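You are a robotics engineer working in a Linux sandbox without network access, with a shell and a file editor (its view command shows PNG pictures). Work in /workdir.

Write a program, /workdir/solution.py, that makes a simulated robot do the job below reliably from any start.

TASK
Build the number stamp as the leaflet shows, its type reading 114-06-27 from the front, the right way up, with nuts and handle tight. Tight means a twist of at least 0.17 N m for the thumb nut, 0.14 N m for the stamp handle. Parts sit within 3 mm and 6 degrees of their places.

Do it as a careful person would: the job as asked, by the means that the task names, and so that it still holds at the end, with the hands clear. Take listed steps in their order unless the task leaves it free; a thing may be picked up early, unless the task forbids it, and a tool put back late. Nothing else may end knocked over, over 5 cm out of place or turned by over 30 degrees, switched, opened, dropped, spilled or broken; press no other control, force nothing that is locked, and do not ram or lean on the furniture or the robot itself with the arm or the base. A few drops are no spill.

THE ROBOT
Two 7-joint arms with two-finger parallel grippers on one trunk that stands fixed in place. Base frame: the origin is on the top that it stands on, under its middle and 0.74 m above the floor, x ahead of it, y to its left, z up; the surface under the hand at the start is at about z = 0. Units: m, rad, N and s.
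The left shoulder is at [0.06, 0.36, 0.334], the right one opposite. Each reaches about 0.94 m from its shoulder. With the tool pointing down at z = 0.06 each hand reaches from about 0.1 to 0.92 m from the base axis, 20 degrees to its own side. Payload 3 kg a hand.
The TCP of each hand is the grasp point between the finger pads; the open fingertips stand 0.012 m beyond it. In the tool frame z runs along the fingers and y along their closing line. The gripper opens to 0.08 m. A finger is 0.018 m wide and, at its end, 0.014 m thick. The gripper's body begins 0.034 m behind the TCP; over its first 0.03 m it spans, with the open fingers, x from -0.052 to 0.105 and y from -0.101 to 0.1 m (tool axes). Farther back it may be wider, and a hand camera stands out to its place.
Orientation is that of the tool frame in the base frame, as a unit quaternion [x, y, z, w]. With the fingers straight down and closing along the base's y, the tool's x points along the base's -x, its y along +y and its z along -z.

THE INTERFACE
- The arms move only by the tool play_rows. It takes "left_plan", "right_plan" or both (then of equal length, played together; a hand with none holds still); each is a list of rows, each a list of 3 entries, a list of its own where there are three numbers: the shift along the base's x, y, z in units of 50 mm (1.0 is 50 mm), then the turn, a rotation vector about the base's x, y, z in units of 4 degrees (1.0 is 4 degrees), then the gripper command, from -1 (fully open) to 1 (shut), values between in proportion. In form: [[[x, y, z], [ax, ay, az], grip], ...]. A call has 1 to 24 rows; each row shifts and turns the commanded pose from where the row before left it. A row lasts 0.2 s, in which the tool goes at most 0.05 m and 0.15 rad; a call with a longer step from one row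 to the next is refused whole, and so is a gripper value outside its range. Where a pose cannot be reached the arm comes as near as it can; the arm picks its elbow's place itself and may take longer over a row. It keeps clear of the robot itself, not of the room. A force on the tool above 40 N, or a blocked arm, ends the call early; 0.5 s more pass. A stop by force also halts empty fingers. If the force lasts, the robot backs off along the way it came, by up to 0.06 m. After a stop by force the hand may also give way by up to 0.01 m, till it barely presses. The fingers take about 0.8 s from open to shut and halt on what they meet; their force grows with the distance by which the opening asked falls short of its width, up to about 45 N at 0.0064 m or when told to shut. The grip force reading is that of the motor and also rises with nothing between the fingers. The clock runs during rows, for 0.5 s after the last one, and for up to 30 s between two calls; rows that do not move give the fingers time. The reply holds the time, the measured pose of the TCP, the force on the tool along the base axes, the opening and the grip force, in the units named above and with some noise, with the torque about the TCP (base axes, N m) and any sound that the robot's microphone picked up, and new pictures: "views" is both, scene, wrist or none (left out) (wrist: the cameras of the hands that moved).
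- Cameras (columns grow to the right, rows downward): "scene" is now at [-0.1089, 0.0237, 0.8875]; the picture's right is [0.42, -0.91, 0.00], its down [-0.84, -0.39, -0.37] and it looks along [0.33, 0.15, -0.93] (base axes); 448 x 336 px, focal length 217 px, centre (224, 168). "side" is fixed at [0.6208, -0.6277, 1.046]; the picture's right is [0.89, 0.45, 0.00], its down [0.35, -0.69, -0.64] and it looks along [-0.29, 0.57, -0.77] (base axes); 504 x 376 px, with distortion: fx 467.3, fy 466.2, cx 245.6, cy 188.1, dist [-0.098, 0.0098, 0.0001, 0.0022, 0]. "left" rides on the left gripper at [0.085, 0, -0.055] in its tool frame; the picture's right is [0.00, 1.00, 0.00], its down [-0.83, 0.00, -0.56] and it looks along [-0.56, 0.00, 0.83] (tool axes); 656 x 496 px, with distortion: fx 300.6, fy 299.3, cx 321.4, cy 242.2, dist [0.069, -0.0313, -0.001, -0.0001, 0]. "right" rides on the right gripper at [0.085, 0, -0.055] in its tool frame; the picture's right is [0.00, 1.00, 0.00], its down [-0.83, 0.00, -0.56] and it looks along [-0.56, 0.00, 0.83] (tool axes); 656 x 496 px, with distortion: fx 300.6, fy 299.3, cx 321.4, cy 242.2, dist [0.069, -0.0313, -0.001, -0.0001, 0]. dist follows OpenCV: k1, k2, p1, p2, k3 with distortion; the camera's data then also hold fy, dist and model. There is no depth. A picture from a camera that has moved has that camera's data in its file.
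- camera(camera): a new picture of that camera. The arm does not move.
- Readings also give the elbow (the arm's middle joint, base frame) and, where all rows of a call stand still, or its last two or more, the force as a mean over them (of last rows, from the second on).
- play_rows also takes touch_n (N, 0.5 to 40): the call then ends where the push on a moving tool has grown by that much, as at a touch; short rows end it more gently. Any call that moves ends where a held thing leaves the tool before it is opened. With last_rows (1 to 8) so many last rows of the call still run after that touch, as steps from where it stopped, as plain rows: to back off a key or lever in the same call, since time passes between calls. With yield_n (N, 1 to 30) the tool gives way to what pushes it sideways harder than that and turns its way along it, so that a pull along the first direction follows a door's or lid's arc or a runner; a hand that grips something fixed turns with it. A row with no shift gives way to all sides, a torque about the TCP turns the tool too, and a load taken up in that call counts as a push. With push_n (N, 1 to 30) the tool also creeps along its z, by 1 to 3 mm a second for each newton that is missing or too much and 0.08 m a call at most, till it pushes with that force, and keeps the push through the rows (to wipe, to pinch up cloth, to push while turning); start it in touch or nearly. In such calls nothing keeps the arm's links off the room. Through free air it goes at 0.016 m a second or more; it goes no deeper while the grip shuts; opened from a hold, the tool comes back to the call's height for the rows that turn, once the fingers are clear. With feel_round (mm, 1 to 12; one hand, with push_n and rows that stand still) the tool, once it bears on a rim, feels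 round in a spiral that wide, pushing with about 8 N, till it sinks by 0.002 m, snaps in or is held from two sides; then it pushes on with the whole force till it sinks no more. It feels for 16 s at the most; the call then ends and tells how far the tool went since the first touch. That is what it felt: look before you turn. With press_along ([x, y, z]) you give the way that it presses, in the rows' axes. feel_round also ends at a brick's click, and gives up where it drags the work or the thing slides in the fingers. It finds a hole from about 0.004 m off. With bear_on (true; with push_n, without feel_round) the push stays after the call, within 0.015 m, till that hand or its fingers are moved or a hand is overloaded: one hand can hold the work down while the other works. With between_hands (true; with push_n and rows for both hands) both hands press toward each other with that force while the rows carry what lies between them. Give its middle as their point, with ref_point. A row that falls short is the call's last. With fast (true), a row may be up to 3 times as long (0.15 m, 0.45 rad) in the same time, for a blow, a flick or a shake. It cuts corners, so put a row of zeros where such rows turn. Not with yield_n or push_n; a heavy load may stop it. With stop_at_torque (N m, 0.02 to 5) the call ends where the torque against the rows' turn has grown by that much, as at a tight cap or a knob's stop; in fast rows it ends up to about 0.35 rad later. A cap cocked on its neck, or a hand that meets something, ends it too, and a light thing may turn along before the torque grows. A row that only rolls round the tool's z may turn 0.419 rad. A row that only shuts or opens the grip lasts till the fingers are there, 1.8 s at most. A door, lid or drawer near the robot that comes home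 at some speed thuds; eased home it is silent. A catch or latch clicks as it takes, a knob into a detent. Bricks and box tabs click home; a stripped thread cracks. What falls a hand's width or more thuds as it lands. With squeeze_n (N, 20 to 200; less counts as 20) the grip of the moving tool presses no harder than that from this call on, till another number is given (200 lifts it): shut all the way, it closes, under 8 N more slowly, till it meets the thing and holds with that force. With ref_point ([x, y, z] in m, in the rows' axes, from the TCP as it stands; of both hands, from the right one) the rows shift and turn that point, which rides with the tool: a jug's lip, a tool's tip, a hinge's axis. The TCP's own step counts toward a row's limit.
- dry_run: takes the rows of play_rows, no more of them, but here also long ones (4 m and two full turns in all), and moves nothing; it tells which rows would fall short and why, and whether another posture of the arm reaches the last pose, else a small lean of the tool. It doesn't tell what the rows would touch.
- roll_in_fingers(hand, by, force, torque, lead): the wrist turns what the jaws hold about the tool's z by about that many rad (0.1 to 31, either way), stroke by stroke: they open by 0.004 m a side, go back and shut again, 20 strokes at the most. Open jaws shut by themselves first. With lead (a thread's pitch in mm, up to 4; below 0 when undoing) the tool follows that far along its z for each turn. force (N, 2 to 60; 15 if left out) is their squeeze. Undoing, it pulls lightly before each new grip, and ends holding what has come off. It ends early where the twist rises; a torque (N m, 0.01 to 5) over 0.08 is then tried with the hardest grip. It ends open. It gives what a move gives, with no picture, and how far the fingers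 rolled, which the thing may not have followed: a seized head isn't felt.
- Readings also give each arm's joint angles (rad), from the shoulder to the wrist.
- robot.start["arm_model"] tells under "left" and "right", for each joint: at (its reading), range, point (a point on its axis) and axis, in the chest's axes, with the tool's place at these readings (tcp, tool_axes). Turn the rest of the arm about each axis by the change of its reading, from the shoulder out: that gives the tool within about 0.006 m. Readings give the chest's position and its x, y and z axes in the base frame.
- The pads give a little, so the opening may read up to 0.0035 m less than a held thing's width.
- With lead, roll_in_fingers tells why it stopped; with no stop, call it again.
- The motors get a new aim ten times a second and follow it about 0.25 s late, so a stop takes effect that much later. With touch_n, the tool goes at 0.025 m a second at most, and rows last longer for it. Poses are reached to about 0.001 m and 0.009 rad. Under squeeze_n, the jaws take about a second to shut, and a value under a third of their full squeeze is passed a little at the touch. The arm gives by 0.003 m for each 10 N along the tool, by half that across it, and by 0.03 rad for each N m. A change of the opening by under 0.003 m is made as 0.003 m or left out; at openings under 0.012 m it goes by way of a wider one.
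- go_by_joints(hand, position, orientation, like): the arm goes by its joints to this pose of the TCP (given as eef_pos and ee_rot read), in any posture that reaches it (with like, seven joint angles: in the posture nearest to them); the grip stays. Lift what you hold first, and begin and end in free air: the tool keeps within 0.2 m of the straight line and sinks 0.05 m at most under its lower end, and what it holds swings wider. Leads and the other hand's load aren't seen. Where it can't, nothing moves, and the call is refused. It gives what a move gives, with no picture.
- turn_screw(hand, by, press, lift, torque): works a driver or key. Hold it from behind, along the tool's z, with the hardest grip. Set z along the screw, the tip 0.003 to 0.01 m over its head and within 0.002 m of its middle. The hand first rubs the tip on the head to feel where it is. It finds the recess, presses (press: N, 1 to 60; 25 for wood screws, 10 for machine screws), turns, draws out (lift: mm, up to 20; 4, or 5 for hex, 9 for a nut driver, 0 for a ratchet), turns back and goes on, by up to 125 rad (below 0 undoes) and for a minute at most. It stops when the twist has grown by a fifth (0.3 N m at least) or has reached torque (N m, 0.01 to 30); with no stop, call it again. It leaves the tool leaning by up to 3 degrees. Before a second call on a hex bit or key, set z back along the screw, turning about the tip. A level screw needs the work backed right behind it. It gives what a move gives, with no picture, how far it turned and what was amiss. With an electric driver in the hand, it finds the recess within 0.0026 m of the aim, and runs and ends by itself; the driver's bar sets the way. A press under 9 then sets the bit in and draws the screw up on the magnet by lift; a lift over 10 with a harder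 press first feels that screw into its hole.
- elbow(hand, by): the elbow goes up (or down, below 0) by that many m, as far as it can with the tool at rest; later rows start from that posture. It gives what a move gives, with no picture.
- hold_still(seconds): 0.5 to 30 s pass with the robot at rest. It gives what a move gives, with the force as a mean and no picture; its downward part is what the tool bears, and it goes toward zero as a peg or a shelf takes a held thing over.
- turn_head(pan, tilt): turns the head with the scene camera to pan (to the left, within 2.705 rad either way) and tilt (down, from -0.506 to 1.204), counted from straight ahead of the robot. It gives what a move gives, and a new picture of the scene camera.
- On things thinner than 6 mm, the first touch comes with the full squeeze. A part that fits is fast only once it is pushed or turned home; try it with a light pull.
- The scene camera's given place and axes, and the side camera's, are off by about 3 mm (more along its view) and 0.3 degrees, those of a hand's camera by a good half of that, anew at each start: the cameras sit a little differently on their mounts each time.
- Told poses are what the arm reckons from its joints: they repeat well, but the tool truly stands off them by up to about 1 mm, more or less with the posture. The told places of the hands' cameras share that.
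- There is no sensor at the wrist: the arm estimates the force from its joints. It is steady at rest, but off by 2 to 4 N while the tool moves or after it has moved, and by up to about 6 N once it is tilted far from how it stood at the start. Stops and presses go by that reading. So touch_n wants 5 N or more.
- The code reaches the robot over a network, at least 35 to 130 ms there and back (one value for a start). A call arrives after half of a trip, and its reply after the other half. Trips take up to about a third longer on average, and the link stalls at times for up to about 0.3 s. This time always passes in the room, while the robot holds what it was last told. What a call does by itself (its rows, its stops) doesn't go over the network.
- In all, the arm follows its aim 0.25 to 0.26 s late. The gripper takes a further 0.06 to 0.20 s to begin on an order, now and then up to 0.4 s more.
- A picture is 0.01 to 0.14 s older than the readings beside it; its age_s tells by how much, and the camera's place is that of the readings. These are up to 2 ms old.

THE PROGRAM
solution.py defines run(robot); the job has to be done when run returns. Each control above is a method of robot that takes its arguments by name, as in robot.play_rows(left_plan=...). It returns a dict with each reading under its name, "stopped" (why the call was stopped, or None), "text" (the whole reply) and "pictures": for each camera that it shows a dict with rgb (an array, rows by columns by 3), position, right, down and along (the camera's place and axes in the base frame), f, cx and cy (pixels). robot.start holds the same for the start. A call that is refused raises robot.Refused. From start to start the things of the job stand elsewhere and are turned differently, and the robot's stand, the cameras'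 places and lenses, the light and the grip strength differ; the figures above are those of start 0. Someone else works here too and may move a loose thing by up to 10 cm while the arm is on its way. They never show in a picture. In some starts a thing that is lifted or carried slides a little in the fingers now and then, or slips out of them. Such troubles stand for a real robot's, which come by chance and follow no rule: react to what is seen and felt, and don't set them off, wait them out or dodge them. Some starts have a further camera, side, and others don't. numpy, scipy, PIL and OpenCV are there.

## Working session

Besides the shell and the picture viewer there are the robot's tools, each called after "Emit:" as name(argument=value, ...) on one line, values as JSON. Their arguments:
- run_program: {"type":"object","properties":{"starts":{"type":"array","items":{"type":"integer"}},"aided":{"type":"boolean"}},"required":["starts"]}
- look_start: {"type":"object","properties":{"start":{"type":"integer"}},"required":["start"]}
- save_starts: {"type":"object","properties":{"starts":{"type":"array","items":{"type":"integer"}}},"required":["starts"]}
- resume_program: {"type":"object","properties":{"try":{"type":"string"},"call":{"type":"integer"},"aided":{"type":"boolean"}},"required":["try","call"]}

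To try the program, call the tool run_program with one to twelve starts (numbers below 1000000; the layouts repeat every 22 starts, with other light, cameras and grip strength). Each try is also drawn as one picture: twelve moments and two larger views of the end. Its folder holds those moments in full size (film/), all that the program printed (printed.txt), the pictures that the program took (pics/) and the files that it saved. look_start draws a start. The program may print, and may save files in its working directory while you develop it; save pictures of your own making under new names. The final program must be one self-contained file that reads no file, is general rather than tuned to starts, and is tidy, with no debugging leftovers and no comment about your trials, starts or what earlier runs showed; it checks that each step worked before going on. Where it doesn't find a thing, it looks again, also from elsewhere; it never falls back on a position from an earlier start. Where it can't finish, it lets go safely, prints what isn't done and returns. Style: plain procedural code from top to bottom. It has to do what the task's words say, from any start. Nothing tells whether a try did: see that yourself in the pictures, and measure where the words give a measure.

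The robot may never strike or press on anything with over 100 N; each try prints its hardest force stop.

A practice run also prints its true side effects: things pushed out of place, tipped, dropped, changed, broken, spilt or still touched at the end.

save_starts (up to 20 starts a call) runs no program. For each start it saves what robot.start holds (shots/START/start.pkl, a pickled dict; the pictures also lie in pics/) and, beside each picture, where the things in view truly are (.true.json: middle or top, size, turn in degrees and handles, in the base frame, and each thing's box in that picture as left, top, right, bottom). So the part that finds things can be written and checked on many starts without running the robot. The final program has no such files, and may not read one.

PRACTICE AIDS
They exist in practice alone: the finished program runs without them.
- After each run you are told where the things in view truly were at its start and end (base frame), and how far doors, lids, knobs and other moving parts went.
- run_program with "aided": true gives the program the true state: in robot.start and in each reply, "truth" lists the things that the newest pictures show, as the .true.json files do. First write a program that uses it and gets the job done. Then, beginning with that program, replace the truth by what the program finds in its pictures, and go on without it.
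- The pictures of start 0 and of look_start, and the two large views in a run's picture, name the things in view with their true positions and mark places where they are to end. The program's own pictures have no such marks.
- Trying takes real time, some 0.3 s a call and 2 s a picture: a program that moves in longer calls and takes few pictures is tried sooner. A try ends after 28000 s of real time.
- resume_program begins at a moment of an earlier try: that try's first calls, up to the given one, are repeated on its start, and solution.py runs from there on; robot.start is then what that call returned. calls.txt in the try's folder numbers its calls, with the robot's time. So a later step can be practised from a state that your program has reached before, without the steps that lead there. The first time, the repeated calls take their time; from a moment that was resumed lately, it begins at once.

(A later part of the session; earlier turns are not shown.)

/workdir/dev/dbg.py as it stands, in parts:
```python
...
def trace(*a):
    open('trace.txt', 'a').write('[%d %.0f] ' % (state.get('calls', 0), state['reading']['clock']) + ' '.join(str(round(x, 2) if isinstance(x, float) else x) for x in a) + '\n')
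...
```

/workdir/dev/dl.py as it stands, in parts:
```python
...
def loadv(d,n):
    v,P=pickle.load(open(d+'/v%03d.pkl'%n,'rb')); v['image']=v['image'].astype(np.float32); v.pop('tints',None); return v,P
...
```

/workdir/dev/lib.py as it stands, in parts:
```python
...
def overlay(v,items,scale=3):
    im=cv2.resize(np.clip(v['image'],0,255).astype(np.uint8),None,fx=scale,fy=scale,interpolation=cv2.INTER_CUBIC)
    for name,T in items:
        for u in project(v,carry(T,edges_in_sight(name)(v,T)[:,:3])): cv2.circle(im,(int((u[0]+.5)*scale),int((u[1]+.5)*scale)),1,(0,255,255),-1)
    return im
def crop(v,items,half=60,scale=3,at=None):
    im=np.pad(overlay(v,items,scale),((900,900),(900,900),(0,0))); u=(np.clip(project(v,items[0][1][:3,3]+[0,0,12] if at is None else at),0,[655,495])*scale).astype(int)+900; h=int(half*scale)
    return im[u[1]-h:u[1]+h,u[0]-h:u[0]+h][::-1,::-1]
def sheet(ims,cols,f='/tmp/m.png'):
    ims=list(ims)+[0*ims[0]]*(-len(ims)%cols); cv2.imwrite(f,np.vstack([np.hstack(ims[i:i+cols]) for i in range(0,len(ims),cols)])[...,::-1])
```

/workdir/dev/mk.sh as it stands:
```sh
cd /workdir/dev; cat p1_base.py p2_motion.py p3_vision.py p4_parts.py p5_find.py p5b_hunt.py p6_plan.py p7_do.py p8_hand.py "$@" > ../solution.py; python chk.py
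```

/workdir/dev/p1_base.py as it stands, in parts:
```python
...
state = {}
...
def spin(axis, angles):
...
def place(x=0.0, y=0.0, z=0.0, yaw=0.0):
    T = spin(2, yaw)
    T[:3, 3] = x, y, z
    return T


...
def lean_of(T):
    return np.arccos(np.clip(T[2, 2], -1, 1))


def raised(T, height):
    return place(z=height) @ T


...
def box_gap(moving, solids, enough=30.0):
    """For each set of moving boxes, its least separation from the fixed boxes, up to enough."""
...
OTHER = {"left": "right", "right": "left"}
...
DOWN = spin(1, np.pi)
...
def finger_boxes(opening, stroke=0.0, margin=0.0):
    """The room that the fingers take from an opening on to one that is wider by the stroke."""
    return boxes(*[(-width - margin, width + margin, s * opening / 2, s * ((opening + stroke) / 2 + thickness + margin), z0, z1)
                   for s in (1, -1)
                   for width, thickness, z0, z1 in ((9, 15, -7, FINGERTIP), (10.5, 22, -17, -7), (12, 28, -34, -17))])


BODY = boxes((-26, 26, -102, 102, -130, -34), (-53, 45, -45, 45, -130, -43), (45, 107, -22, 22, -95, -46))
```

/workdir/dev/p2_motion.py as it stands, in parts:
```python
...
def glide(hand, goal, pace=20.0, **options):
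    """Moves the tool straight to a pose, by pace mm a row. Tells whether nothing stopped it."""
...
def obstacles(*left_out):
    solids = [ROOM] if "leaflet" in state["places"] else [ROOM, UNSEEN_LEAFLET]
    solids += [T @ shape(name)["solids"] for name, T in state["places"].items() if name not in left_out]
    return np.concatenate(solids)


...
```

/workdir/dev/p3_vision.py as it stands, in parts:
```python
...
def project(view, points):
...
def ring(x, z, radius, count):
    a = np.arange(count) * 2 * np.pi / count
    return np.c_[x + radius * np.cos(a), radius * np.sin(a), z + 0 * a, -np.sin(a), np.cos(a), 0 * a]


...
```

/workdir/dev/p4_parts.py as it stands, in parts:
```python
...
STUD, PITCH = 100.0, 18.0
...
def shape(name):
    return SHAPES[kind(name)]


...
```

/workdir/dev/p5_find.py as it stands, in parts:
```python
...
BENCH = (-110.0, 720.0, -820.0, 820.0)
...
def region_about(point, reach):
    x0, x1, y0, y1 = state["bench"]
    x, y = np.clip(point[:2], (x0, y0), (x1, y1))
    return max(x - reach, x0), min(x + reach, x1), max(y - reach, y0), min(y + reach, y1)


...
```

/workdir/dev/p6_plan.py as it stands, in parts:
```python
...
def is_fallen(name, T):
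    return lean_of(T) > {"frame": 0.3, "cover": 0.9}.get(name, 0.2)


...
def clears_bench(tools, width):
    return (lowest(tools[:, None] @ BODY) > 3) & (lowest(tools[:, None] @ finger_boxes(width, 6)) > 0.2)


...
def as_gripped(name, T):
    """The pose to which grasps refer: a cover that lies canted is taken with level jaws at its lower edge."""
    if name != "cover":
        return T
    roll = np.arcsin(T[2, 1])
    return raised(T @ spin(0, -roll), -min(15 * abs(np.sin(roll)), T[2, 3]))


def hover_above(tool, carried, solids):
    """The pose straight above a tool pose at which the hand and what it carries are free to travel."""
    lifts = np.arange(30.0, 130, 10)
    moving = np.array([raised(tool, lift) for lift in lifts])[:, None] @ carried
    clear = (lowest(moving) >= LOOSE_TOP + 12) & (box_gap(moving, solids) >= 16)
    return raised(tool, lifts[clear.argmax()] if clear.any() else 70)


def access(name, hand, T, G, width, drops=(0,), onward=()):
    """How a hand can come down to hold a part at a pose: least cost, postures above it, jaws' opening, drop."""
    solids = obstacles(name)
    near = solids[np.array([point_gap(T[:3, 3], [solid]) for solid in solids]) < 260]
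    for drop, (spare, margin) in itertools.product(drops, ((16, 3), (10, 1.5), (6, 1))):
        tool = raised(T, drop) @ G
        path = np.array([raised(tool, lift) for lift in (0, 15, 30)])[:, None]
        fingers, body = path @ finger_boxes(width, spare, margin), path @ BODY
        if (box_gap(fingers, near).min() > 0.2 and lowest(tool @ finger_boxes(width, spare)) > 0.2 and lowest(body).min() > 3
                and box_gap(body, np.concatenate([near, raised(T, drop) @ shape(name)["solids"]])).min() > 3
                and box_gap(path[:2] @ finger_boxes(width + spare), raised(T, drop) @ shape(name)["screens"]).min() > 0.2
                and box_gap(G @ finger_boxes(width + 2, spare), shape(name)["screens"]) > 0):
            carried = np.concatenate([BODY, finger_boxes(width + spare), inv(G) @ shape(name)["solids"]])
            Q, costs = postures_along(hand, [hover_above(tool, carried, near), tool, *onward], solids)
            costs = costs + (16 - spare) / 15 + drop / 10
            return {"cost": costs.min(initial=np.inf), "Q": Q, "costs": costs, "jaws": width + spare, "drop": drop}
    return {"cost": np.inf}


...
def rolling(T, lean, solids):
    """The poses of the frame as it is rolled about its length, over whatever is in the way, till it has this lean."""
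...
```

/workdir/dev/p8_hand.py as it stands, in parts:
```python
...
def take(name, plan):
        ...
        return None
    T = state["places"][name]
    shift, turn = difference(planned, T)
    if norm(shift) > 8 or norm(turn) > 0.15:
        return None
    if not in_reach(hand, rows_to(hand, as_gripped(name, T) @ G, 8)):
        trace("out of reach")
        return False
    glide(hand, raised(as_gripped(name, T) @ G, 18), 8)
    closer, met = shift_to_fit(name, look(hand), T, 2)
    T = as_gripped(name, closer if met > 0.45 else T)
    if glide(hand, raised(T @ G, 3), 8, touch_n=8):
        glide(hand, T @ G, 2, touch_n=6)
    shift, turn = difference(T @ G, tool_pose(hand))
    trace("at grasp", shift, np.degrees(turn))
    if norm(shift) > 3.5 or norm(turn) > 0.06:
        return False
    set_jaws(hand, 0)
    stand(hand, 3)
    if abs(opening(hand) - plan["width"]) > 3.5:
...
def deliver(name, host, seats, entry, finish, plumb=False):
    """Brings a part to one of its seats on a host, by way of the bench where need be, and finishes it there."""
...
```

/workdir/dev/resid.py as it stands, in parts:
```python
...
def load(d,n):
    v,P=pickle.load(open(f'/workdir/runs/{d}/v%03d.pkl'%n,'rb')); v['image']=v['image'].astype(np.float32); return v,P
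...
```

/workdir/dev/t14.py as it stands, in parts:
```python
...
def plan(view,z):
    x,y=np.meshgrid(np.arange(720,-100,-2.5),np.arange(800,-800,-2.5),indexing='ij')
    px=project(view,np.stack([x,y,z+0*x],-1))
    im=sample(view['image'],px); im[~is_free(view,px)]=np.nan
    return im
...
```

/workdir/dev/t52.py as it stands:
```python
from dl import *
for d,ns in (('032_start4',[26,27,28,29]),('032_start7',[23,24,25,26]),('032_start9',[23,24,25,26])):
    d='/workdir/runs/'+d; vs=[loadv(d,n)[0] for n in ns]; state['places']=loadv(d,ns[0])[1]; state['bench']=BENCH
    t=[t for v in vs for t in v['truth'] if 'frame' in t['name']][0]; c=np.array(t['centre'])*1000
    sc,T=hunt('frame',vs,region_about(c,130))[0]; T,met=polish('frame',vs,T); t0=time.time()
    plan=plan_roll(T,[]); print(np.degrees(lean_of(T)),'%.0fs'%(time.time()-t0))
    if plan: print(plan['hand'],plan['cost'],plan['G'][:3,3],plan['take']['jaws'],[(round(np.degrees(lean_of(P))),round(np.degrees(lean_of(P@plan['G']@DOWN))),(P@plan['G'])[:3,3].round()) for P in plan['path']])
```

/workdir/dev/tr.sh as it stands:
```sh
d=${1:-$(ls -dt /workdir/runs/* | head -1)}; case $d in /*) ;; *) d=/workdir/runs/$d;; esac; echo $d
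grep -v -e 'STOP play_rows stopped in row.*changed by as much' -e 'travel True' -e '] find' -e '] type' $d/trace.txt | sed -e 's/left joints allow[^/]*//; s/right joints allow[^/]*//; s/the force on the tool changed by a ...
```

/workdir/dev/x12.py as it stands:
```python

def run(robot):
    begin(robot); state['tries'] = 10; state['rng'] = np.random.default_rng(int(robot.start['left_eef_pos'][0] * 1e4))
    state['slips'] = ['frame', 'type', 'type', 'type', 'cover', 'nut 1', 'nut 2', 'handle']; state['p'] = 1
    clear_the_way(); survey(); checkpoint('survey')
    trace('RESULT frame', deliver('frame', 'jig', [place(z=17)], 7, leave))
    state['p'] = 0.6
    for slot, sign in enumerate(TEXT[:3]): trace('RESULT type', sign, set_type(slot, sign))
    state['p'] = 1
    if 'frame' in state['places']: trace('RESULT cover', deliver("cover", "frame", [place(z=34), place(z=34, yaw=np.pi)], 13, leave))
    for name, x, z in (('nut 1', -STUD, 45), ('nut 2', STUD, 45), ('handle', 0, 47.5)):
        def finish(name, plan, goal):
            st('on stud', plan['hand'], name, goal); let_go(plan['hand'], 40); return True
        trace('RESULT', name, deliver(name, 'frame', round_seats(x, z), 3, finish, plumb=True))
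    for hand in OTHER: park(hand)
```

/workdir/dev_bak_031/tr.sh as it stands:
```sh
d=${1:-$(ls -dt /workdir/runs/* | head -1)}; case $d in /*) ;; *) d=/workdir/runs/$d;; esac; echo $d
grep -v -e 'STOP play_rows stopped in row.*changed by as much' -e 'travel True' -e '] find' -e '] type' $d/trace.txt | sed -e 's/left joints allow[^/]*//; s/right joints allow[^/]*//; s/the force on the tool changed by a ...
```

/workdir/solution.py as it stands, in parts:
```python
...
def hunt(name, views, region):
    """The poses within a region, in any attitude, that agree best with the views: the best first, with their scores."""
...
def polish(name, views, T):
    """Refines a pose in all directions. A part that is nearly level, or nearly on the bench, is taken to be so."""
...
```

```bash
cd /workdir/dev; cat > t53.py <<'E'
from dl import *
d='/workdir/runs/032_start4'; state['places']=loadv(d,47)[1]; state['bench']=BENCH; T=pickle.load(open('/tmp/T4.pkl','rb')); solids=obstacles('frame')
print(T, state['places']['jig'][:3,3])
import collections
for lean in (0.6,0.9):
    path=rolling(T,lean,solids); print([(round(np.degrees(lean_of(P))),P[:3,3].round()) for P in path]); C=collections.Counter()
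    for end, z, side, tilt, back in itertools.product((STUD, -STUD), (26, 29, 32), (1, -1), range(0, 360, 6), (0, 4, 8)):
        G = place(end, 0, z, side * np.pi / 2) @ spin(1, np.radians(tilt)) @ DOWN @ place(z=-back)
        if (path @ G)[:, 2, 2].max() < -0.45 and clears_bench(path @ G, 14.6).all():
            moving = (path @ G)[:, None] @ np.concatenate([BODY, finger_boxes(14.6, 10)])
            if box_gap(moving, solids).min() <= 2: C['obst',end]+=1; continue
            for h in OTHER:
                a=access('frame',h,T,G,14.6); b=access('frame',h,T,G,14.6,onward=path[2::2]@G)
                C[end,h,'Q' in a,a['cost']<99,b['cost']<99]+=1
    print(C)
E
python t53.py
```

```text
[[  0.23  -0.55  -0.8  172.2 ]
 [ -0.97  -0.13  -0.19 -94.83]
 [  0.     0.82  -0.57  28.1 ]
 [  0.     0.     0.     1.  ]] [ 245.14 -101.02    0.  ]
[(125, array([172., -95.,  28.])), (113, array([176., -94.,  31.])), (102, array([179., -93.,  32.])), (91, array([182., -93.,  31.])), (80, array([185., -92.,  30.])), (68, array([187., -91.,  29.])), (57, array([190., -91.,  26.])), (46, array([192., -90.,  23.])), (34, array([193., -90.,  21.]))]
Counter({('obst', -100.0): 8, ('obst', 100.0): 5, (100.0, 'left', False, False, False): 4, (100.0, 'right', False, False, False): 4})
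[(125, array([172., -95.,  28.])), (116, array([175., -94.,  31.])), (106, array([178., -94.,  32.])), (97, array([180., -93.,  32.])), (88, array([183., -92.,  31.])), (79, array([185., -92.,  30.])), (70, array([187., -91.,  29.])), (61, array([189., -91.,  27.])), (52, array([191., -91.,  24.]))]
Counter({(100.0, 'left', False, False, False): 28, (100.0, 'right', False, False, False): 28, (-100.0, 'left', False, False, False): 18, (-100.0, 'right', False, False, False): 18, ('obst', -100.0): 16, ('obst', 100.0): 9})
```

```bash
cd /workdir/dev; python - <<'E'
s=open('p6_plan.py').read()
s=s.replace('''    """How a hand can come down to hold a part at a pose: least cost, postures above it, jaws' opening, drop."""
''','''    """How a hand can come to hold a part at a pose: least cost, postures above it, jaws' opening, drop, way out."""
''')
s=s.replace('''        path = np.array([raised(tool, lift) for lift in (0, 15, 30)])[:, None]
''','''        out = -tool[:3, 2] if name == "frame" and is_fallen(name, T) else np.array([0, 0, 1.0])
        path = np.array([place(*lift * out) @ tool for lift in (0, 15, 30)])[:, None]
''')
s=s.replace("[hover_above(tool, carried, near), tool, *onward]","[hover_above(place(*20 * out[:2]) @ tool, carried, near), tool, *onward]")
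s=s.replace('''"jaws": width + spare, "drop": drop}''','''"jaws": width + spare, "drop": drop, "out": out}''')
open('p6_plan.py','w').write(s)
s=open('p8_hand.py').read()
s=s.replace("glide(hand, raised(as_gripped(name, T) @ G, 18), 8)",'glide(hand, place(*18 * plan["take"]["out"]) @ as_gripped(name, T) @ G, 8)')
s=s.replace("if glide(hand, raised(T @ G, 3), 8, touch_n=8):",'if glide(hand, place(*3 * plan["take"]["out"]) @ T @ G, 8, touch_n=8):')
open('p8_hand.py','w').write(s)
s=open('x12.py').read()
s=s.replace("    trace('RESULT frame', deliver('frame', 'jig', [place(z=17)], 7, leave))\n","    ok = deliver('frame', 'jig', [place(z=17)], 7, leave); trace('RESULT frame', ok)\n    if not ok: return\n")
open('x12.py','w').write(s)
s=open('tr.sh').read()
s=s.replace("-e '] find'","-e '] refused' -e '] mount' -e '] colour' -e '] find'")
open('tr.sh','w').write(s)
E
python t52.py;  sh mk.sh p9_job.py dbg.py x12.py
```

```text
123.17234122593646 3s
90.53705894287633 2s
right 1.6637971685913513 [-100.    0.   26.] 30.6 [(91, 7, array([ 441., -514.,   16.])), (86, 2, array([ 442., -513.,   19.])), (81, 3, array([ 443., -512.,   21.])), (76, 8, array([ 444., -511.,   23.])), (71, 13, array([ 446., -510.,   25.])), (66, 18, array([ 447., -509.,   26.])), (61, 23, array([ 448., -507.,   39.])), (56, 28, array([ 450., -506.,   44.])), (52, 32, array([ 452., -504.,   47.]))]
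38.073033097222165 2s
left 0.9491208811429503 [100.   0.  29.] 30.6 [(38, 26, array([ 248., -143.,   33.])), (33, 21, array([ 246., -142.,   39.])), (29, 17, array([ 243., -141.,   40.])), (24, 12, array([ 241., -140.,   41.])), (19, 7, array([ 238., -139.,   43.])), (14, 2, array([ 235., -137.,   44.])), (10, 2, array([ 233., -136.,   51.])), (5, 7, array([ 230., -135.,   52.])), (0, 12, array([ 227., -134.,   54.]))]
```

```bash
cd /workdir/dev; cat > t53.py <<'E'
from dl import *
d='/workdir/runs/032_start4'; state['places']=loadv(d,47)[1]; state['bench']=BENCH; T=pickle.load(open('/tmp/T4.pkl','rb')); solids=obstacles('frame'); name='frame'
for lean in (0.9,):
    path=rolling(T,lean,solids)
    for end, z, side, tilt, back in itertools.product((STUD,), (26, 29, 32), (1, -1), range(0, 360, 6), (0, 4, 8)):
        G = place(end, 0, z, side * np.pi / 2) @ spin(1, np.radians(tilt)) @ DOWN @ place(z=-back)
        if (path @ G)[:, 2, 2].max() < -0.45 and clears_bench(path @ G, 14.6).all():
            tool=T@G; out=-tool[:3,2]; p=np.array([place(*lift * out) @ tool for lift in (0, 15, 30)])[:, None]; width=14.6; spare=6
            a=access('frame','left',T,G,14.6); b=access('frame','right',T,G,14.6)
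            print(z,side,tilt,back,'tool tilt %.0f'%np.degrees(lean_of(tool@DOWN)),np.array([box_gap(p@finger_boxes(width,6,1),solids).min(),box_gap(p@BODY,solids).min(),box_gap(p@BODY,T@shape(name)['solids']).min(),box_gap(p[:2]@finger_boxes(width+6),T@shape(name)['screens']).min(),box_gap(G@finger_boxes(width+2,6),shape(name)['screens'])]),'Q' in a,a['cost'],b['cost'])
E
python t53.py
```

```text
26 1 96 4 tool tilt 29 [18.29 30.   19.37 -1.03 -1.03] False inf inf
26 1 96 8 tool tilt 29 [20.16 30.   23.37 -1.03 -1.03] False inf inf
26 1 102 4 tool tilt 23 [18.58 30.   16.94 -2.87 -2.87] False inf inf
26 1 102 8 tool tilt 23 [20.08 30.   20.94 -2.87 -2.87] False inf inf
26 1 108 4 tool tilt 17 [19.   30.   14.75 -4.79 -4.79] False inf inf
26 1 108 8 tool tilt 17 [20.12 30.   18.75 -4.79 -4.79] False inf inf
26 1 114 4 tool tilt 11 [19.55 30.   12.81 -6.78 -6.78] False inf inf
26 1 114 8 tool tilt 11 [20.28 30.   16.81 -6.57 -6.57] False inf inf
26 -1 264 8 tool tilt 29 [20.16 30.   23.37 -1.03 -1.03] False inf inf
26 -1 270 4 tool tilt 35 [18.13 30.   22.    0.7   0.7 ] True inf inf
26 -1 270 8 tool tilt 35 [20.34 30.   26.    0.7   0.7 ] True inf inf
26 -1 276 4 tool tilt 41 [18.11 30.   23.26  1.41  1.41] True inf inf
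26 -1 276 8 tool tilt 41 [20.65 30.   27.26  1.83  1.83] True inf inf
26 -1 282 4 tool tilt 47 [18.22 30.   24.68  0.73  0.73] True inf inf
26 -1 282 8 tool tilt 47 [21.05 30.   28.68  1.57  1.57] True inf inf
29 1 96 4 tool tilt 29 [20.69 30.   19.07  1.95  1.95] True inf inf
29 1 96 8 tool tilt 29 [22.56 30.   23.06  1.95  1.95] True inf inf
29 1 102 4 tool tilt 23 [20.98 30.   16.32  0.06  0.06] False inf inf
29 1 102 8 tool tilt 23 [22.48 30.   20.32  0.06  0.06] False inf inf
29 1 108 4 tool tilt 17 [21.4  30.   13.82 -1.94 -1.94] False inf inf
29 1 108 8 tool tilt 17 [22.52 30.   17.82 -1.94 -1.94] False inf inf
29 1 114 4 tool tilt 11 [21.95 30.   11.59 -3.93 -3.93] False inf inf
29 1 114 8 tool tilt 11 [22.67 30.   15.59 -4.04 -4.04] False inf inf
29 -1 264 4 tool tilt 29 [20.69 30.   19.07  1.95  1.95] True inf inf
29 -1 264 8 tool tilt 29 [22.56 30.   23.06  1.95  1.95] True inf inf
29 -1 270 8 tool tilt 35 [22.74 30.   26.    3.7   3.  ] True inf inf
29 -1 276 8 tool tilt 41 [23.04 30.   27.57  4.83  3.  ] True inf inf
29 -1 282 8 tool tilt 47 [23.45 30.   29.3   4.57  3.  ] True inf inf
32 1 96 8 tool tilt 29 [24.95 30.   23.05  4.93  3.  ] True inf inf
32 1 102 8 tool tilt 23 [24.88 30.   19.7   3.    3.  ] True inf inf
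32 1 108 8 tool tilt 17 [24.92 30.   16.89  0.91  0.91] True inf inf
32 1 114 4 tool tilt 11 [24.   30.   10.37 -1.7  -1.7 ] False inf inf
32 1 114 8 tool tilt 11 [25.07 30.   14.37 -1.29 -1.29] False inf inf
32 -1 264 8 tool tilt 29 [24.95 30.   23.05  4.93  3.  ] True inf inf
32 -1 270 8 tool tilt 35 [25.14 30.   26.    5.    3.  ] True inf inf
32 -1 276 8 tool tilt 41 [25.44 30.   27.89  5.    3.  ] True inf inf
32 -1 282 8 tool tilt 47 [25.85 30.   29.93  5.    3.  ] True inf inf
```

Emit:
run_program(starts=[7,9], aided=true)

```text
start 7: the program ran to its end; ended at 2748 s after 1156 calls; force stops 0; side effects: none; picture: runs/033_start7/film.png
truly, at the start (base frame, m): stamp frame middle [0.448, -0.515, 0.023], turned 86.0 degrees; number type middle [0.184, 0.172, 0.023], turned -77.0 degrees; number type middle [0.249, 0.14, 0.023], turned -77.0 degrees; number type middle [0.15, 0.07, 0.023], turned -77.0 degrees; dash type middle [0.228, 0.23, 0.023], turned -77.0 degrees; number type middle [0.119, 0.204, 0.023], turned -77.0 degrees; number type middle [0.205, 0.083, 0.023], turned -77.0 degrees; dash type middle [0.14, 0.115, 0.023], turned -77.0 degrees; number type middle [0.239, 0.185, 0.023], turned -77.0 degrees; number type middle [0.174, 0.217, 0.023], turned -77.0 degrees; stamp cover middle [0.405, -0.154, 0.008], turned -117.0 degrees; thumb nut middle [0.343, -0.216, 0.008], turned -101.0 degrees; thumb nut middle [0.28, -0.251, 0.008], turned -87.0 degrees; stamp handle middle [0.376, -0.351, 0.018], turned -63.0 degrees; stamp leaflet middle [0.6, -0.124, 0.133], turned -88.0 degrees; cover rest middle [0.29, -0.39, 0.006], turned -90.0 degrees
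truly, at the end (base frame, m): stamp frame middle [0.238, -0.099, 0.04], turned -90.0 degrees; number type middle [0.079, -0.016, 0.007], turned -145.0 degrees; number type middle [0.245, -0.045, 0.033], turned -89.0 degrees; number type middle [0.238, 0.056, 0.01], turned 101.0 degrees; dash type middle [0.228, 0.23, 0.023], turned -77.0 degrees; number type middle [0.119, 0.204, 0.023], turned -77.0 degrees; number type middle [0.205, 0.083, 0.023], turned -77.0 degrees; dash type middle [0.14, 0.115, 0.023], turned -77.0 degrees; number type middle [0.239, 0.185, 0.023], turned -77.0 degrees; number type middle [0.174, 0.217, 0.023], turned -77.0 degrees; stamp cover middle [0.244, -0.099, 0.059], turned -90.0 degrees; thumb nut middle [0.374, -0.016, 0.011], turned -146.0 degrees; thumb nut middle [0.323, -0.119, 0.012], turned 144.0 degrees; stamp handle middle [0.351, 0.012, 0.018], turned 103.0 degrees

start 9: the program ran to its end; ended at 2105 s after 1106 calls; force stops 0; side effects: ns handle is still touched; picture: runs/033_start9/film.png
truly, at the start (base frame, m): stamp frame middle [0.214, -0.198, 0.023], turned -85.0 degrees; number type middle [0.359, 0.384, 0.023], turned -93.0 degrees; number type middle [0.413, 0.335, 0.023], turned -93.0 degrees; number type middle [0.298, 0.296, 0.023], turned -93.0 degrees; dash type middle [0.418, 0.427, 0.023], turned -93.0 degrees; number type middle [0.306, 0.433, 0.023], turned -93.0 degrees; number type middle [0.354, 0.293, 0.023], turned -93.0 degrees; dash type middle [0.301, 0.341, 0.023], turned -93.0 degrees; number type middle [0.415, 0.381, 0.023], turned -93.0 degrees; number type middle [0.362, 0.43, 0.023], turned -93.0 degrees; stamp cover middle [0.14, -0.162, 0.008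], turned -85.0 degrees; thumb nut middle [0.38, -0.021, 0.008], turned -94.0 degrees; thumb nut middle [0.374, -0.177, 0.008], turned -102.0 degrees; stamp handle middle [0.408, -0.314, 0.018], turned 101.0 degrees; stamp leaflet middle [0.578, 0.077, 0.133], turned -94.0 degrees; spare type middle [0.303, 0.387, 0.023], turned -93.0 degrees
truly, at the end (base frame, m): stamp frame middle [0.238, 0.101, 0.04], turned -90.0 degrees; number type middle [0.245, 0.173, 0.033], turned -90.0 degrees; number type middle [0.245, 0.071, 0.039], turned 86.0 degrees; number type middle [0.245, 0.137, 0.033], turned -90.0 degrees; dash type middle [0.418, 0.427, 0.023], turned -93.0 degrees; number type middle [0.306, 0.433, 0.023], turned -93.0 degrees; number type middle [0.355, 0.293, 0.023], turned -93.0 degrees; dash type middle [0.301, 0.342, 0.023], turned -93.0 degrees; number type middle [0.415, 0.381, 0.023], turned -93.0 degrees; number type middle [0.362, 0.43, 0.023], turned -93.0 degrees; stamp cover middle [0.245, 0.101, 0.059], turned -90.0 degrees; thumb nut middle [0.384, -0.01, 0.012], turned 100.0 degrees; thumb nut middle [0.336, 0.003, 0.011], turned 2.0 degrees; stamp handle middle [0.297, 0.364, 0.717], turned -109.0 degrees
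```

```bash
cd /workdir/dev; sh tr.sh 033_start7 | grep -v -e '] hunt' -e 'at grasp' -e '] down' -e '] err' | sed -E 's/\[(-?[0-9.]+ ){11}-?[0-9.]+\]//' | cut -c1-150 | head -130
```

```text
/workdir/runs/033_start7
[39 55] CHECKPOINT survey
[39 55] ===== frame None direct right 1.18  48 48 [440.58 -515.23 0.]
[57 81] LOST (let slip) frame [401.29 -426.53 83.9]
[74 117] inspect frame [23, 24, 25, 26] 1.74 0.93 [403.78 -416.26 23.] 0.0 0 TRUE (array([404., -416., 23.]), 0)
[74 117] ===== frame None direct right 1.39  48 48 [397.95 -420.13 0.]
[100 154] seated frame True [-0.16 0.47 0.01] [-0.28 -0.28 -0.17] 0.96
[100 154] RESULT frame True
[100 154] ===== type 5 1 direct right 0.51  36 36 [184.77 172.44 5.]
[115 171] LOST (let slip) type 5 [245.76 -28.44 63.9]
[132 207] inspect type 5 [40, 41, 42, 43] 1.38 0.68 [79.42 -16.34 7.51] 88.39 0 TRUE (array([79., -16., 7.]), 90)
[132 207] no plan type 5 
[146 266] inspect type 5 [47, 48, 49, 50] 1.38 0.67 [79.39 -16.54 7.75] 87.42 0 TRUE (array([79., -16., 7.]), 90)
[146 266] no plan type 5 
[160 325] inspect type 5 [54, 55, 56, 57] 1.38 0.7 [79.27 -16.31 7.68] 87.94 0 TRUE (array([79., -16., 7.]), 90)
[160 325] no plan type 5 
[174 384] inspect type 5 [61, 62, 63, 64] 1.4 0.71 [79.35 -16.64 7.65] 87.34 0 TRUE (array([79., -16., 7.]), 90)
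[174 384] no plan type 5 
[188 443] inspect type 5 [68, 69, 70, 71] 1.43 0.72 [79.41 -16.63 7.58] 87.51 0 TRUE (array([79., -16., 7.]), 90)
[188 443] no plan type 5 
[202 502] inspect type 5 [75, 76, 77, 78] 1.42 0.67 [79.44 -16.48 7.46] 88.24 0 TRUE (array([79., -16., 7.]), 90)
[202 502] no plan type 5 
[216 561] inspect type 5 [82, 83, 84, 85] 1.4 0.66 [79.51 -16.36 7.67] 87.49 0 TRUE (array([79., -16., 7.]), 90)
[216 561] no plan type 5 
[230 620] inspect type 5 [89, 90, 91, 92] 1.45 0.69 [79.39 -16.53 7.55] 88.21 0 TRUE (array([79., -16., 7.]), 90)
[230 620] no plan type 5 
[244 679] inspect type 5 [96, 97, 98, 99] 1.43 0.64 [79.52 -16.67 7.55] 88.15 0 TRUE (array([79., -16., 7.]), 90)
[244 679] no plan type 5 
[244 679] RESULT type 1 False
[244 679] ===== type 10 1 direct right 0.6  36 36 [249.05 139.94 5.]
[262 727] HELD 104 type 10 true-believed [-1.5 -0.1 0.1] true in tool [-1.6 -0. 12.6] tilt 1 believed 0.3 met 0.94
[269 734] seated type 10 True 1 0.92
[269 734] RESULT type 1 True
[269 734] ===== type 3 4 direct right 3.0  36 30 [149.21 70.11 5.]
[282 749] LOST (let slip) type 3 [150.4 69.24 64.7]
[304 792] inspect type 3 [112, 113, 114, 115] 2.05 0.88 [71.66 98.39 7.62] 88.01 0 TRUE (array([71., 98., 7.]), 90)
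[304 792] ===== type 3 4 relay 88->90 right 2.98  52.0 52.0 [89.46 95.75 7.]
[319 828] RESULT type 4 False
[319 828] ===== cover None direct left 0.66  46 46 [404.44 -155.74 0.]
[320 832] LOST (let slip) type 3 [296.17 72.92 113.17]
[322 836] no route left [0. -0.9 -0. 1.9 -0. 1.7 -0.3] [1.15 0.29 0.03 2.41 -0.02 0.44 -0.37]
[338 858] LOST (let slip) cover [354.5 -145.53 71.]
[357 897] inspect cover [125, 126, 127, 128] 1.92 0.85 [347.33 -127.73 7.] 0.0 0 TRUE (array([348., -127., 8.]), 0)
[357 897] ===== cover None direct left 0.59  46 46 [347.33 -127.73 -0.5]
[377 926] HELD 133 cover true-believed [2. -0.2 0.6] true in tool [2. -0. 5.3] tilt 0 believed 0.1 met 0.76
[380 928] HELD 134 cover true-believed [2. 0.1 0.] true in tool [2.2 0.2 4.7] tilt 0 believed 0.2 met 0.65
[387 936] seated cover True [0.01 1.72 0.54] [-0.08 -0.2 -0.38] 0.91
[387 936] RESULT cover True
[387 936] ===== nut 1 None direct left 0.82  39 39 [342.76 -216.72 0.]
[400 952] LOST (let slip) nut 1 [323.09 -168.78 77.1]
[418 991] inspect nut 1 [142, 143, 144, 145] 1.98 0.71 [295.58 -213.31 7.98] 177.36 0 TRUE (array([296., -213., 8.]), 180)
[418 991] no plan nut 1 
[432 1036] inspect nut 1 [149, 150, 151, 152] 2.03 0.7 [295.55 -213.18 7.88] 177.96 0 TRUE (array([296., -213., 8.]), 180)
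[432 1036] no plan nut 1 
[446 1078] inspect nut 1 [156, 157, 158, 159] 2.04 0.71 [295.64 -213.3 7.82] 178.26 0 TRUE (array([296., -213., 8.]), 180)
[446 1078] ===== nut 1 None relay 178->100 right 3.46  29 39 [295.51 -213.49 15.32]
[461 1102] HELD 163 nut 1 true-believed [-0.9 -0.3 0.1] true in tool [-2.3 -0.1 11.] tilt 101 believed 100.0 met 0.73
[481 1144] inspect nut 1 [167, 168, 169, 170] 1.51 0.48 [370.26 -5.71 10.54] 161.17 0 TRUE (array([372., -7., 12.]), 90)
[504 1183] inspect nut 1 [178, 179] 1.88 0.53 [56.79 276.14 10.8] 49.7 0 TRUE (array([372., -7., 12.]), 90)
[504 1183] no plan nut 1 
[516 1229] inspect nut 1 [182, 183] 1.91 0.5 [62.43 277.55 13.13] 122.71 0 TRUE (array([372., -7., 12.]), 90)
[516 1229] no plan nut 1 
[528 1274] inspect nut 1 [186, 187] 1.85 0.38 [54.97 278.24 10.85] 90.86 0 TRUE (array([372., -7., 12.]), 90)
[534 1283] inspect nut 1 [188, 189] 1.92 0.43 [64.11 275.78 9.52] 17.4 0 TRUE (array([372., -7., 12.]), 90)
[540 1292] inspect nut 1 [190, 191] 1.88 0.48 [56.68 278.51 11.15] 92.96 0 TRUE (array([372., -7., 12.]), 90)
[540 1292] no plan nut 1 
[552 1338] inspect nut 1 [194, 195] 1.86 0.48 [68.02 275.83 10.95] 60.04 0 TRUE (array([372., -7., 12.]), 90)
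[552 1338] no plan nut 1 
[564 1383] inspect nut 1 [198, 199] 1.87 0.55 [54.96 278.47 11.27] 74.42 0 TRUE (array([372., -7., 12.]), 90)
[564 1383] no plan nut 1 
[576 1429] inspect nut 1 [202, 203] 1.93 0.49 [54.74 278.48 11.06] 80.57 0 TRUE (array([372., -7., 12.]), 90)
[576 1429] no plan nut 1 
[576 1429] RESULT nut 1 False
[576 1429] ===== nut 2 None relay 0->0 left 1.17  39 39 [279.42 -251.47 0.]
[592 1482] LOST (let slip) nut 2 [357.32 -115.68 69.2]
[610 1520] inspect nut 2 [210, 211, 212, 213] 2.01 0.65 [310.92 -154.85 7.93] 177.68 0 TRUE (array([359., -116., 77.]), 1)
[610 1520] ===== nut 2 None relay 178->100 left 2.81  39 39 [310.87 -155.15 15.42]
[628 1551] slid? 0.55 0.76 [-4.83 -0.23 3.62] 101.95
[628 1551] HELD 217 nut 2 true-believed [6.3 0.9 -4.] true in tool [2. 0.2 9.1] tilt 100 believed 102.0 met 0.55
[648 1591] inspect nut 2 [221, 222, 223, 224] 2.11 0.77 [396.6 26.32 7.81] 178.29 0 TRUE (array([381., 0., 32.]), 98)
[648 1591] ===== nut 2 None relay 178->100 right 2.56  39 39 [396.38 26.29 15.31]
[665 1624] slid? 0.59 0.7 [-2.84 0.17 2.18] 99.99
[665 1624] HELD 228 nut 2 true-believed [-0.9 -0. 0.4] true in tool [-0. 0.1 9.3] tilt 101 believed 99.9 met 0.59
[685 1662] inspect nut 2 [232, 233, 234, 235] 1.52 0.53 [366.32 -7.62 11.6] 152.89 0 TRUE (array([368., -9., 11.]), 90)
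[693 1678] inspect nut 2 [236, 237, 238, 239] 1.48 0.5 [351.73 -74.4 9.43] 168.75 0 TRUE (array([354., -74., 12.]), 90)
[701 1696] inspect nut 2 [240, 241, 242, 243] 1.57 0.49 [366.81 -8.58 11.55] 153.2 0 TRUE (array([368., -9., 11.]), 90)
[724 1738] inspect nut 2 [251, 252, 253, 254] 1.42 0.65 [353.8 -73.66 10.65] 90.36 0 TRUE (array([354., -74., 12.]), 90)
[732 1753] inspect nut 2 [255, 256] 1.89 0.42 [55.6 274.96 10.91] 88.01 0 TRUE (array([368., -9., 11.]), 90)
[739 1768] inspect nut 2 [257, 258] 1.75 0.53 [63.03 -274.37 8.94] 11.53 0 TRUE (array([354., -74., 12.]), 90)
[739 1768] no plan nut 2 
[747 1810] inspect nut 2 [261, 262] 1.79 0.57 [53.69 -274.69 8.23] 175.99 0 TRUE (array([354., -74., 12.]), 90)
[747 1810] no plan nut 2 
[755 1837] inspect nut 2 [265, 266] 1.74 0.5 [57.37 -277.32 10.88] 90.89 0 TRUE (array([354., -74., 12.]), 90)
[755 1837] no plan nut 2 
[763 1878] inspect nut 2 [269, 270] 1.81 0.47 [62.8 -273.02 9.84] 21.07 0 TRUE (array([354., -74., 12.]), 90)
[767 1885] inspect nut 2 [271, 272] 1.8 0.45 [63.06 -273.12 9.93] 22.36 0 TRUE (array([354., -74., 12.]), 90)
[771 1891] inspect nut 2 [273, 274] 1.71 0.43 [55.12 -278.23 10.82] 80.8 0 TRUE (array([354., -74., 12.]), 90)
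[792 1924] inspect nut 2 [282, 283] 1.92 0.55 [57.18 275.86 9.24] 14.3 0 TRUE (array([368., -9., 11.]), 90)
[792 1924] no plan nut 2 
[804 1970] inspect nut 2 [286, 287] 1.91 0.54 [57.4 276.01 9.29] 15.17 0 TRUE (array([368., -9., 11.]), 90)
[804 1970] no plan nut 2 
[816 2017] inspect nut 2 [290, 291] 1.92 0.45 [55.41 278.12 10.92] 90.92 0 TRUE (array([368., -9., 11.]), 90)
[816 2017] no plan nut 2 
[828 2066] inspect nut 2 [294, 295] 1.88 0.42 [54.45 278.65 11.03] 91.79 0 TRUE (array([368., -9., 11.]), 90)
[834 2074] inspect nut 2 [296, 297] 1.85 0.52 [56.11 278.96 11.24] 94.14 0 TRUE (array([368., -9., 11.]), 90)
[834 2074] no plan nut 2 
[834 2074] RESULT nut 2 False
[834 2074] ===== handle None direct left 1.19  46 46 [374.95 -352.28 0.]
[840 2116] not sighted handle 0.0 298
[857 2153] inspect handle [302, 303, 304, 305] 3.76 0.85 [462.66 -267.63 18.] 0.0 0 TRUE (array([463., -267., 18.]), 0)
[857 2153] ===== handle None direct left 1.02  46 46 [462.66 -267.63 0.]
[872 2177] LOST (let slip) handle [404.29 -244.34 79.4]
[890 2214] inspect handle [312, 313, 314, 315] 4.02 0.76 [418.86 -231.39 12.55] 75.46 0 TRUE (array([418., -231., 13.]), 75)
[890 2214] ===== handle None relay 75->0 left 1.23  46 46 [436.28 -231.7 8.03]
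[908 2241] HELD 319 handle true-believed [3.4 -0.6 -1.4] true in tool [-5. 0.4 4.2] tilt 1 believed 0.2 met 0.0
[928 2280] inspect handle [323, 324, 325, 326] 3.71 0.76 [352.15 12.13 12.28] 76.82 0 TRUE (array([352., 13., 13.]), 76)
[928 2280] ===== handle None relay 77->75 right 1.2  46 46 [361.2 -2.87 8.18]
[944 2321] slid? 0.55 0.74 [-0.92 -0.14 1.46] 72.62
[944 2321] HELD 330 handle true-believed [2. 1.2 0.2] true in tool [-7.3 1. -3.] tilt 75 believed 75.1 met 0.55
[964 2357] inspect handle [334, 335, 336, 337] 3.74 0.74 [386.83 -91.82 12.54] 75.99 0 TRUE (array([388., -91., 13.]), 75)
[964 2357] ===== handle None relay 76->0 right 0.98  46 46 [371.45 -83.54 8.18]
[979 2382] HELD 341 handle true-believed [2.8 -1. -0.7] true in tool [-5.7 -0.1 4.3] tilt 1 believed 0.2 met 0.0
[999 2421] inspect handle [345, 346, 347, 348] 3.45 0.78 [327.17 33.07 17.08] 179.62 0 TRUE (array([327., 34., 18.]), 180)
[999 2421] ===== handle None relay 180->90 right 2.15  34 34 [327.06 33.12 35.07]
[1014 2451] slid? 0.31 0.7 [3.96 -0.03 -4.37] 99.38
[1014 2451] HELD 352 handle true-believed [-1. 0.2 2.5] true in tool [10. 0.2 16.8] tilt 90 believed 99.4 met 0.31
[1034 2489] inspect handle [356, 357, 358, 359] 3.9 0.77 [364.02 -87.46 13.69] 71.8 0 TRUE (array([364., -86., 13.]), 75)
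[1034 2489] ===== handle None relay 72->8 left 2.6  46 46 [372.2 -102.47 8.07]
[1051 2524] HELD 363 handle true-believed [-0.2 0.4 0.5] true in tool [-8. 0.5 13.3] tilt 12 believed 8.1 met 0.74
[1071 2565] inspect handle [367, 368, 369, 370] 3.68 0.67 [353.23 2.56 12.31] 79.32 0 TRUE (array([353., 3., 14.]), 82)
```

```bash
cd /workdir/dev; sh tr.sh 033_start9 | grep -v -e '] hunt' -e 'at grasp' -e '] down' -e '] err' | sed -E 's/\[(-?[0-9.]+ ){11}-?[0-9.]+\]//; s/array//' | cut -c1-130 | awk '!(/no plan/ && c[$5]++>1)' | head -110
```

```text
/workdir/runs/033_start9
[40 56] CHECKPOINT survey
[40 56] ===== frame None direct left 1.2  48 48 [220.52 -197.06 0.]
[55 75] LOST (let slip) frame [257.98 -46.74 70.7]
[72 114] inspect frame [23, 24, 25, 26] 1.98 0.94 [281.19 -51.98 23.] 0.0 0 TRUE (([281., -52., 23.]), 0)
[72 114] ===== frame None direct right 0.93  48 48 [287.07 -55.79 0.]
[101 152] seated frame True [0.6 -0.15 0.11] [-0.16 -0.06 -0.08] 0.84
[101 152] RESULT frame True
[101 152] ===== type 5 1 direct right 1.39  36 36 [359.97 384.25 5.]
[127 179] seated type 5 True 1 0.92
[127 179] RESULT type 1 True
[127 179] ===== type 10 1 direct right 1.4  36 30 [412.54 335.43 5.]
[140 190] STOP play_rows stopped in row 4 (right hand): the held thing left the tool; the commanded pose is now the measured one
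[140 192] LOST type 10 0.0 [413.4 336.1 82.2]
[156 226] inspect type 10 [46, 47, 48, 49] 1.08 0.64 [412.61 335.22 22.6] 0.0 0 TRUE (([412., 335., 23.]), 0)
[156 226] ===== type 10 1 direct right 1.4  36 30 [412.61 335.22 4.6]
[172 248] LOST (let slip) type 10 [403.44 329.63 69.4]
[190 285] inspect type 10 [56, 57, 58, 59] 1.19 0.85 [370.44 315.02 33.17] 43.51 0 TRUE (([371., 315., 33.]), 42)
[190 285] ===== type 10 1 relay 44->0 right 0.98  30 30 [371.96 327.32 20.12]
[205 306] LOST (let slip) type 10 [372.83 328.9 73.9]
[223 344] inspect type 10 [66, 67, 68, 69] 1.6 0.83 [427.89 344.73 22.71] 87.13 0 TRUE (([428., 345., 23.]), 90)
[223 344] ===== type 10 1 relay 87->90 left 1.82  36 36 [415.43 331.77 21.81]
[236 372] LOST (let slip) type 10 [416.2 322.66 72.]
[258 413] inspect type 10 [76, 77, 78, 79] 2.0 0.84 [473.55 304.22 7.29] 89.1 0 TRUE (([474., 305., 7.]), 90)
[258 413] ===== type 10 1 relay 89->90 left 1.38  36 36 [490.42 297.96 7.01]
[272 436] RESULT type 1 False
[272 436] ===== type 3 4 direct right 1.08  36 36 [299.02 295.46 5.]
[299 468] seated type 3 True 4 0.92
[299 468] RESULT type 4 True
[299 468] ===== cover None direct left 1.55  46 46 [138.85 -162.19 0.]
[317 492] LOST (let slip) cover [151.11 -149.18 71.1]
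[337 533] inspect cover [96, 97, 98, 99] 1.84 0.71 [169.82 -154.46 7.] 0.0 0 TRUE (([170., -154., 8.]), 0)
[337 533] ===== cover None direct left 1.25  46 46 [169.82 -154.46 -0.5]
[360 564] HELD 105 cover true-believed [1.3 0.5 0.6] true in tool [0.4 0.6 5.2] tilt 0 believed 0.1 met 0.76
[367 571] seated cover True [-0.02 1.81 0.48] [0.05 -0.08 0.09] 0.86
[367 571] RESULT cover True
[367 571] ===== nut 1 None direct right 0.77  39 39 [379.35 -21.09 0.]
[381 590] bad grip 0.0
[398 624] inspect nut 1 [112, 113, 114, 115] 2.21 0.68 [398.42 25.38 7.5] 0.0 0 TRUE (([398., 26., 8.]), 0)
[398 624] ===== nut 1 None direct right 0.73  39 39 [398.42 25.38 0.]
[411 644] LOST (let slip) nut 1 [255.11 192.35 90.3]
[442 697] inspect nut 1 [122, 123] 1.77 0.37 [54.47 277.98 10.95] 91.13 0 TRUE (([194., 143., 12.]), 90)
[478 738] inspect nut 1 [124, 125, 126, 127] 1.42 0.69 [193.86 143.07 10.94] 86.97 0 TRUE (([194., 143., 12.]), 90)
[484 748] inspect nut 1 [128, 129] 1.76 0.58 [76.53 281.31 10.83] 50.28 0 TRUE (([194., 143., 12.]), 90)
[484 748] no plan nut 1 
[496 794] inspect nut 1 [132, 133] 1.78 0.49 [75.73 275.24 12.96] 133.5 0 TRUE (([194., 143., 12.]), 90)
[496 794] no plan nut 1 
[508 839] inspect nut 1 [136, 137] 1.83 0.5 [72.24 274.78 10.92] 52.14 0 TRUE (([194., 143., 12.]), 90)
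[520 884] inspect nut 1 [140, 141] 1.82 0.49 [72.51 275.12 10.9] 49.9 0 TRUE (([194., 143., 12.]), 90)
[532 929] inspect nut 1 [144, 145] 1.84 0.54 [72.19 274.29 10.85] 50.72 0 TRUE (([194., 143., 12.]), 90)
[544 973] inspect nut 1 [148, 149] 1.81 0.45 [72.12 275.37 10.84] 52.58 0 TRUE (([194., 143., 12.]), 90)
[550 982] inspect nut 1 [150, 151] 1.87 0.49 [71.42 274.71 10.74] 52.89 0 TRUE (([194., 143., 12.]), 90)
[562 1027] inspect nut 1 [154, 155] 1.77 0.53 [76.47 280.06 10.96] 48.4 0 TRUE (([194., 143., 12.]), 90)
[574 1072] inspect nut 1 [158, 159] 1.81 0.49 [74.1 277.21 10.9] 50.65 0 TRUE (([194., 143., 12.]), 90)
[574 1072] RESULT nut 1 False
[574 1072] ===== nut 2 None direct left 0.78  39 39 [373.34 -177.19 0.]
[590 1123] LOST (let slip) nut 2 [296.28 -75.56 87.8]
[608 1159] inspect nut 2 [166, 167, 168, 169] 2.03 0.69 [242.61 -86.87 7.77] 178.55 0 TRUE (([243., -86., 8.]), 180)
[608 1159] ===== nut 2 None relay 179->100 left 3.17  39 39 [242.47 -87. 15.26]
[626 1190] slid? 0.56 0.7 [-5.68 0.14 5.25] 93.19
[626 1190] HELD 173 nut 2 true-believed [0.5 -0.5 0.3] true in tool [1. -0.5 9.2] tilt 100 believed 99.9 met 0.56
[646 1232] inspect nut 2 [177, 178, 179, 180] 1.35 0.53 [381.89 0.8 11.46] 153.7 0 TRUE (([382., 2., 12.]), 90)
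[654 1250] inspect nut 2 [181, 182, 183, 184] 0.89 0.39 [246.38 -41.76 10.06] 23.7 0 TRUE (([382., 2., 12.]), 90)
[662 1268] inspect nut 2 [185, 186, 187, 188] 0.84 0.45 [237.88 69.85 56.01] 63.47 0 TRUE (([194., 143., 12.]), 90)
[716 1331] inspect nut 2 [196, 197, 198, 199] 1.55 0.66 [194.36 143.15 10.89] 83.54 0 TRUE (([194., 143., 12.]), 90)
[716 1331] ===== nut 2 None relay 84->90 right 1.91  29 39 [187.02 141.86 10.05]
[731 1365] slid? 0.46 0.8 [-0.3 -0.48 -0.85] 96.63
[731 1365] HELD 203 nut 2 true-believed [1.4 -0.8 -0.9] true in tool [2.2 -0.7 3.1] tilt 97 believed 96.6 met 0.46
[751 1403] inspect nut 2 [207, 208, 209, 210] 1.43 0.52 [382.83 0.76 10.18] 163.95 0 TRUE (([381., 1., 12.]), 90)
[759 1419] inspect nut 2 [211, 212, 213, 214] 1.34 0.54 [336.75 0.21 12.72] 167.18 0 TRUE (([337., 2., 12.]), 90)
[768 1441] inspect nut 2 [215, 216, 217, 218] 0.38 0.29 [386.07 124.74 15.2] 102.66 0 TRUE (([381., 1., 12.]), 90)
[788 1474] inspect nut 2 [226, 227] 1.76 0.5 [71.86 274.86 10.72] 52.45 0 TRUE (([337., 2., 12.]), 90)
[800 1519] inspect nut 2 [230, 231] 1.78 0.43 [54.83 278.1 10.81] 90.06 0 TRUE (([337., 2., 12.]), 90)
[806 1527] inspect nut 2 [232, 233] 1.81 0.53 [72.91 275.36 10.96] 48.89 0 TRUE (([337., 2., 12.]), 90)
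[818 1574] inspect nut 2 [236, 237] 1.83 0.53 [72.47 275.35 10.88] 50.99 0 TRUE (([337., 2., 12.]), 90)
[830 1618] inspect nut 2 [240, 241] 1.78 0.45 [71.53 274.38 10.74] 52.25 0 TRUE (([337., 2., 12.]), 90)
[836 1626] inspect nut 2 [242, 243] 1.75 0.55 [76.6 277.17 12.8] 132.95 0 TRUE (([337., 2., 12.]), 90)
[848 1672] inspect nut 2 [246, 247] 1.8 0.51 [72.73 275.22 10.96] 49.05 0 TRUE (([337., 2., 12.]), 90)
[860 1716] inspect nut 2 [250, 251] 1.82 0.49 [71.17 274.24 10.89] 53.5 0 TRUE (([337., 2., 12.]), 90)
[872 1761] inspect nut 2 [254, 255] 1.76 0.5 [54.35 275.44 8.15] 176.38 0 TRUE (([337., 2., 12.]), 90)
[872 1761] RESULT nut 2 False
[872 1761] ===== handle None direct right 0.91  46 46 [406.85 -313.96 0.]
[886 1794] LOST (let slip) handle [244.52 99.86 94.4]
[904 1832] inspect handle [262, 263, 264, 265] 4.07 0.78 [457.44 210.36 13.23] 73.62 0 TRUE (([457., 210., 13.]), 75)
[904 1832] ===== handle None relay 74->0 right 1.25  46 46 [472.05 219.56 8.16]
[921 1858] HELD 269 handle true-believed [0.1 -1. 0.2] true in tool [-6. -0.7 7.2] tilt 3 believed 0.1 met 0.86
[941 1894] inspect handle [273, 274, 275, 276] 3.6 0.79 [363.95 -57.26 17.12] 179.4 0 TRUE (([363., -56., 20.]), 175)
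[941 1894] ===== handle None relay 179->90 left 2.68  34 34 [363.83 -57.4 35.12]
[957 1928] slid? 0.28 0.69 [3.74 0.1 -4.05] 102.1
[957 1928] HELD 280 handle true-believed [-1.1 -0.2 0.9] true in tool [8.7 0.3 16.] tilt 90 believed 102.1 met 0.28
[977 1968] inspect handle [284, 285, 286, 287] 3.94 0.76 [382.2 28.5 12.18] 77.4 0 TRUE (([382., 29., 13.]), 75)
[977 1968] ===== handle None relay 77->0 left 1.37  46 46 [376.63 11.84 8.25]
[992 1994] HELD 291 handle true-believed [3.3 0.3 -1.8] true in tool [-5.6 -0.1 3.3] tilt 2 believed 0.3 met 0.0
[1012 2034] inspect handle [295, 296, 297, 298] 3.91 0.82 [367.16 19.55 11.96] 77.36 0 TRUE (([367., 20., 13.]), 79)
[1012 2034] ===== handle None relay 77->8 left 1.58  46 46 [378.72 6.32 8.02]
[1020 2053] ===== handle None relay 77->8 right 1.78  46 46 [379.2 5. 8.02]
[1031 2074] ===== handle None relay 77->8 left 3.49  34 34 [379.18 4.16 8.02]
[1046 2097] RESULT handle False
```

```bash
cd /workdir/dev; cat > t54.py <<'E'
from dl import *
ims=[]; d='/workdir/runs/033_start9'
for n in (122,123,128,129):
    v,P=loadv(d,n); state['places']=P; w=dict(v); w['image']=v['image']*(0.65+0.35*v['free'][...,None]); im=overlay(w,[],1)
    for r in (80,90):
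      for z in (0,20):
        for u in project(v,ring(0,z,r,60)[:,:3]+[60,360,0]): cv2.circle(im,(int(u[0]),int(u[1])),1,(255,255*(z>0),0),-1)
    ims.append(im[::-1,::-1])
sheet(ims,2)
ims=[]
for ns in ([177,178,179,180],[211,212,213,214]):
    vs=[loadv(d,n)[0] for n in ns]; state['places']=loadv(d,ns[0])[1]; state['bench']=BENCH
    c=np.array([382,2,12.]) if ns[0]==177 else np.array([337,2,12.])
    sc,T=hunt('nut',vs,region_about(c,27))[0]; T,met=polish('nut',vs,T); print(sc,met,np.degrees(lean_of(T)))
    ims+=[crop(v,[('nut',T)],25,6,at=c) for v in vs]
sheet(ims,4,'/tmp/m2.png')
E
python t54.py
```

```text
1.3686974589335326 0.5181112 160.6535279322815
1.375630735461966 0.57931364 168.74755784998817
```

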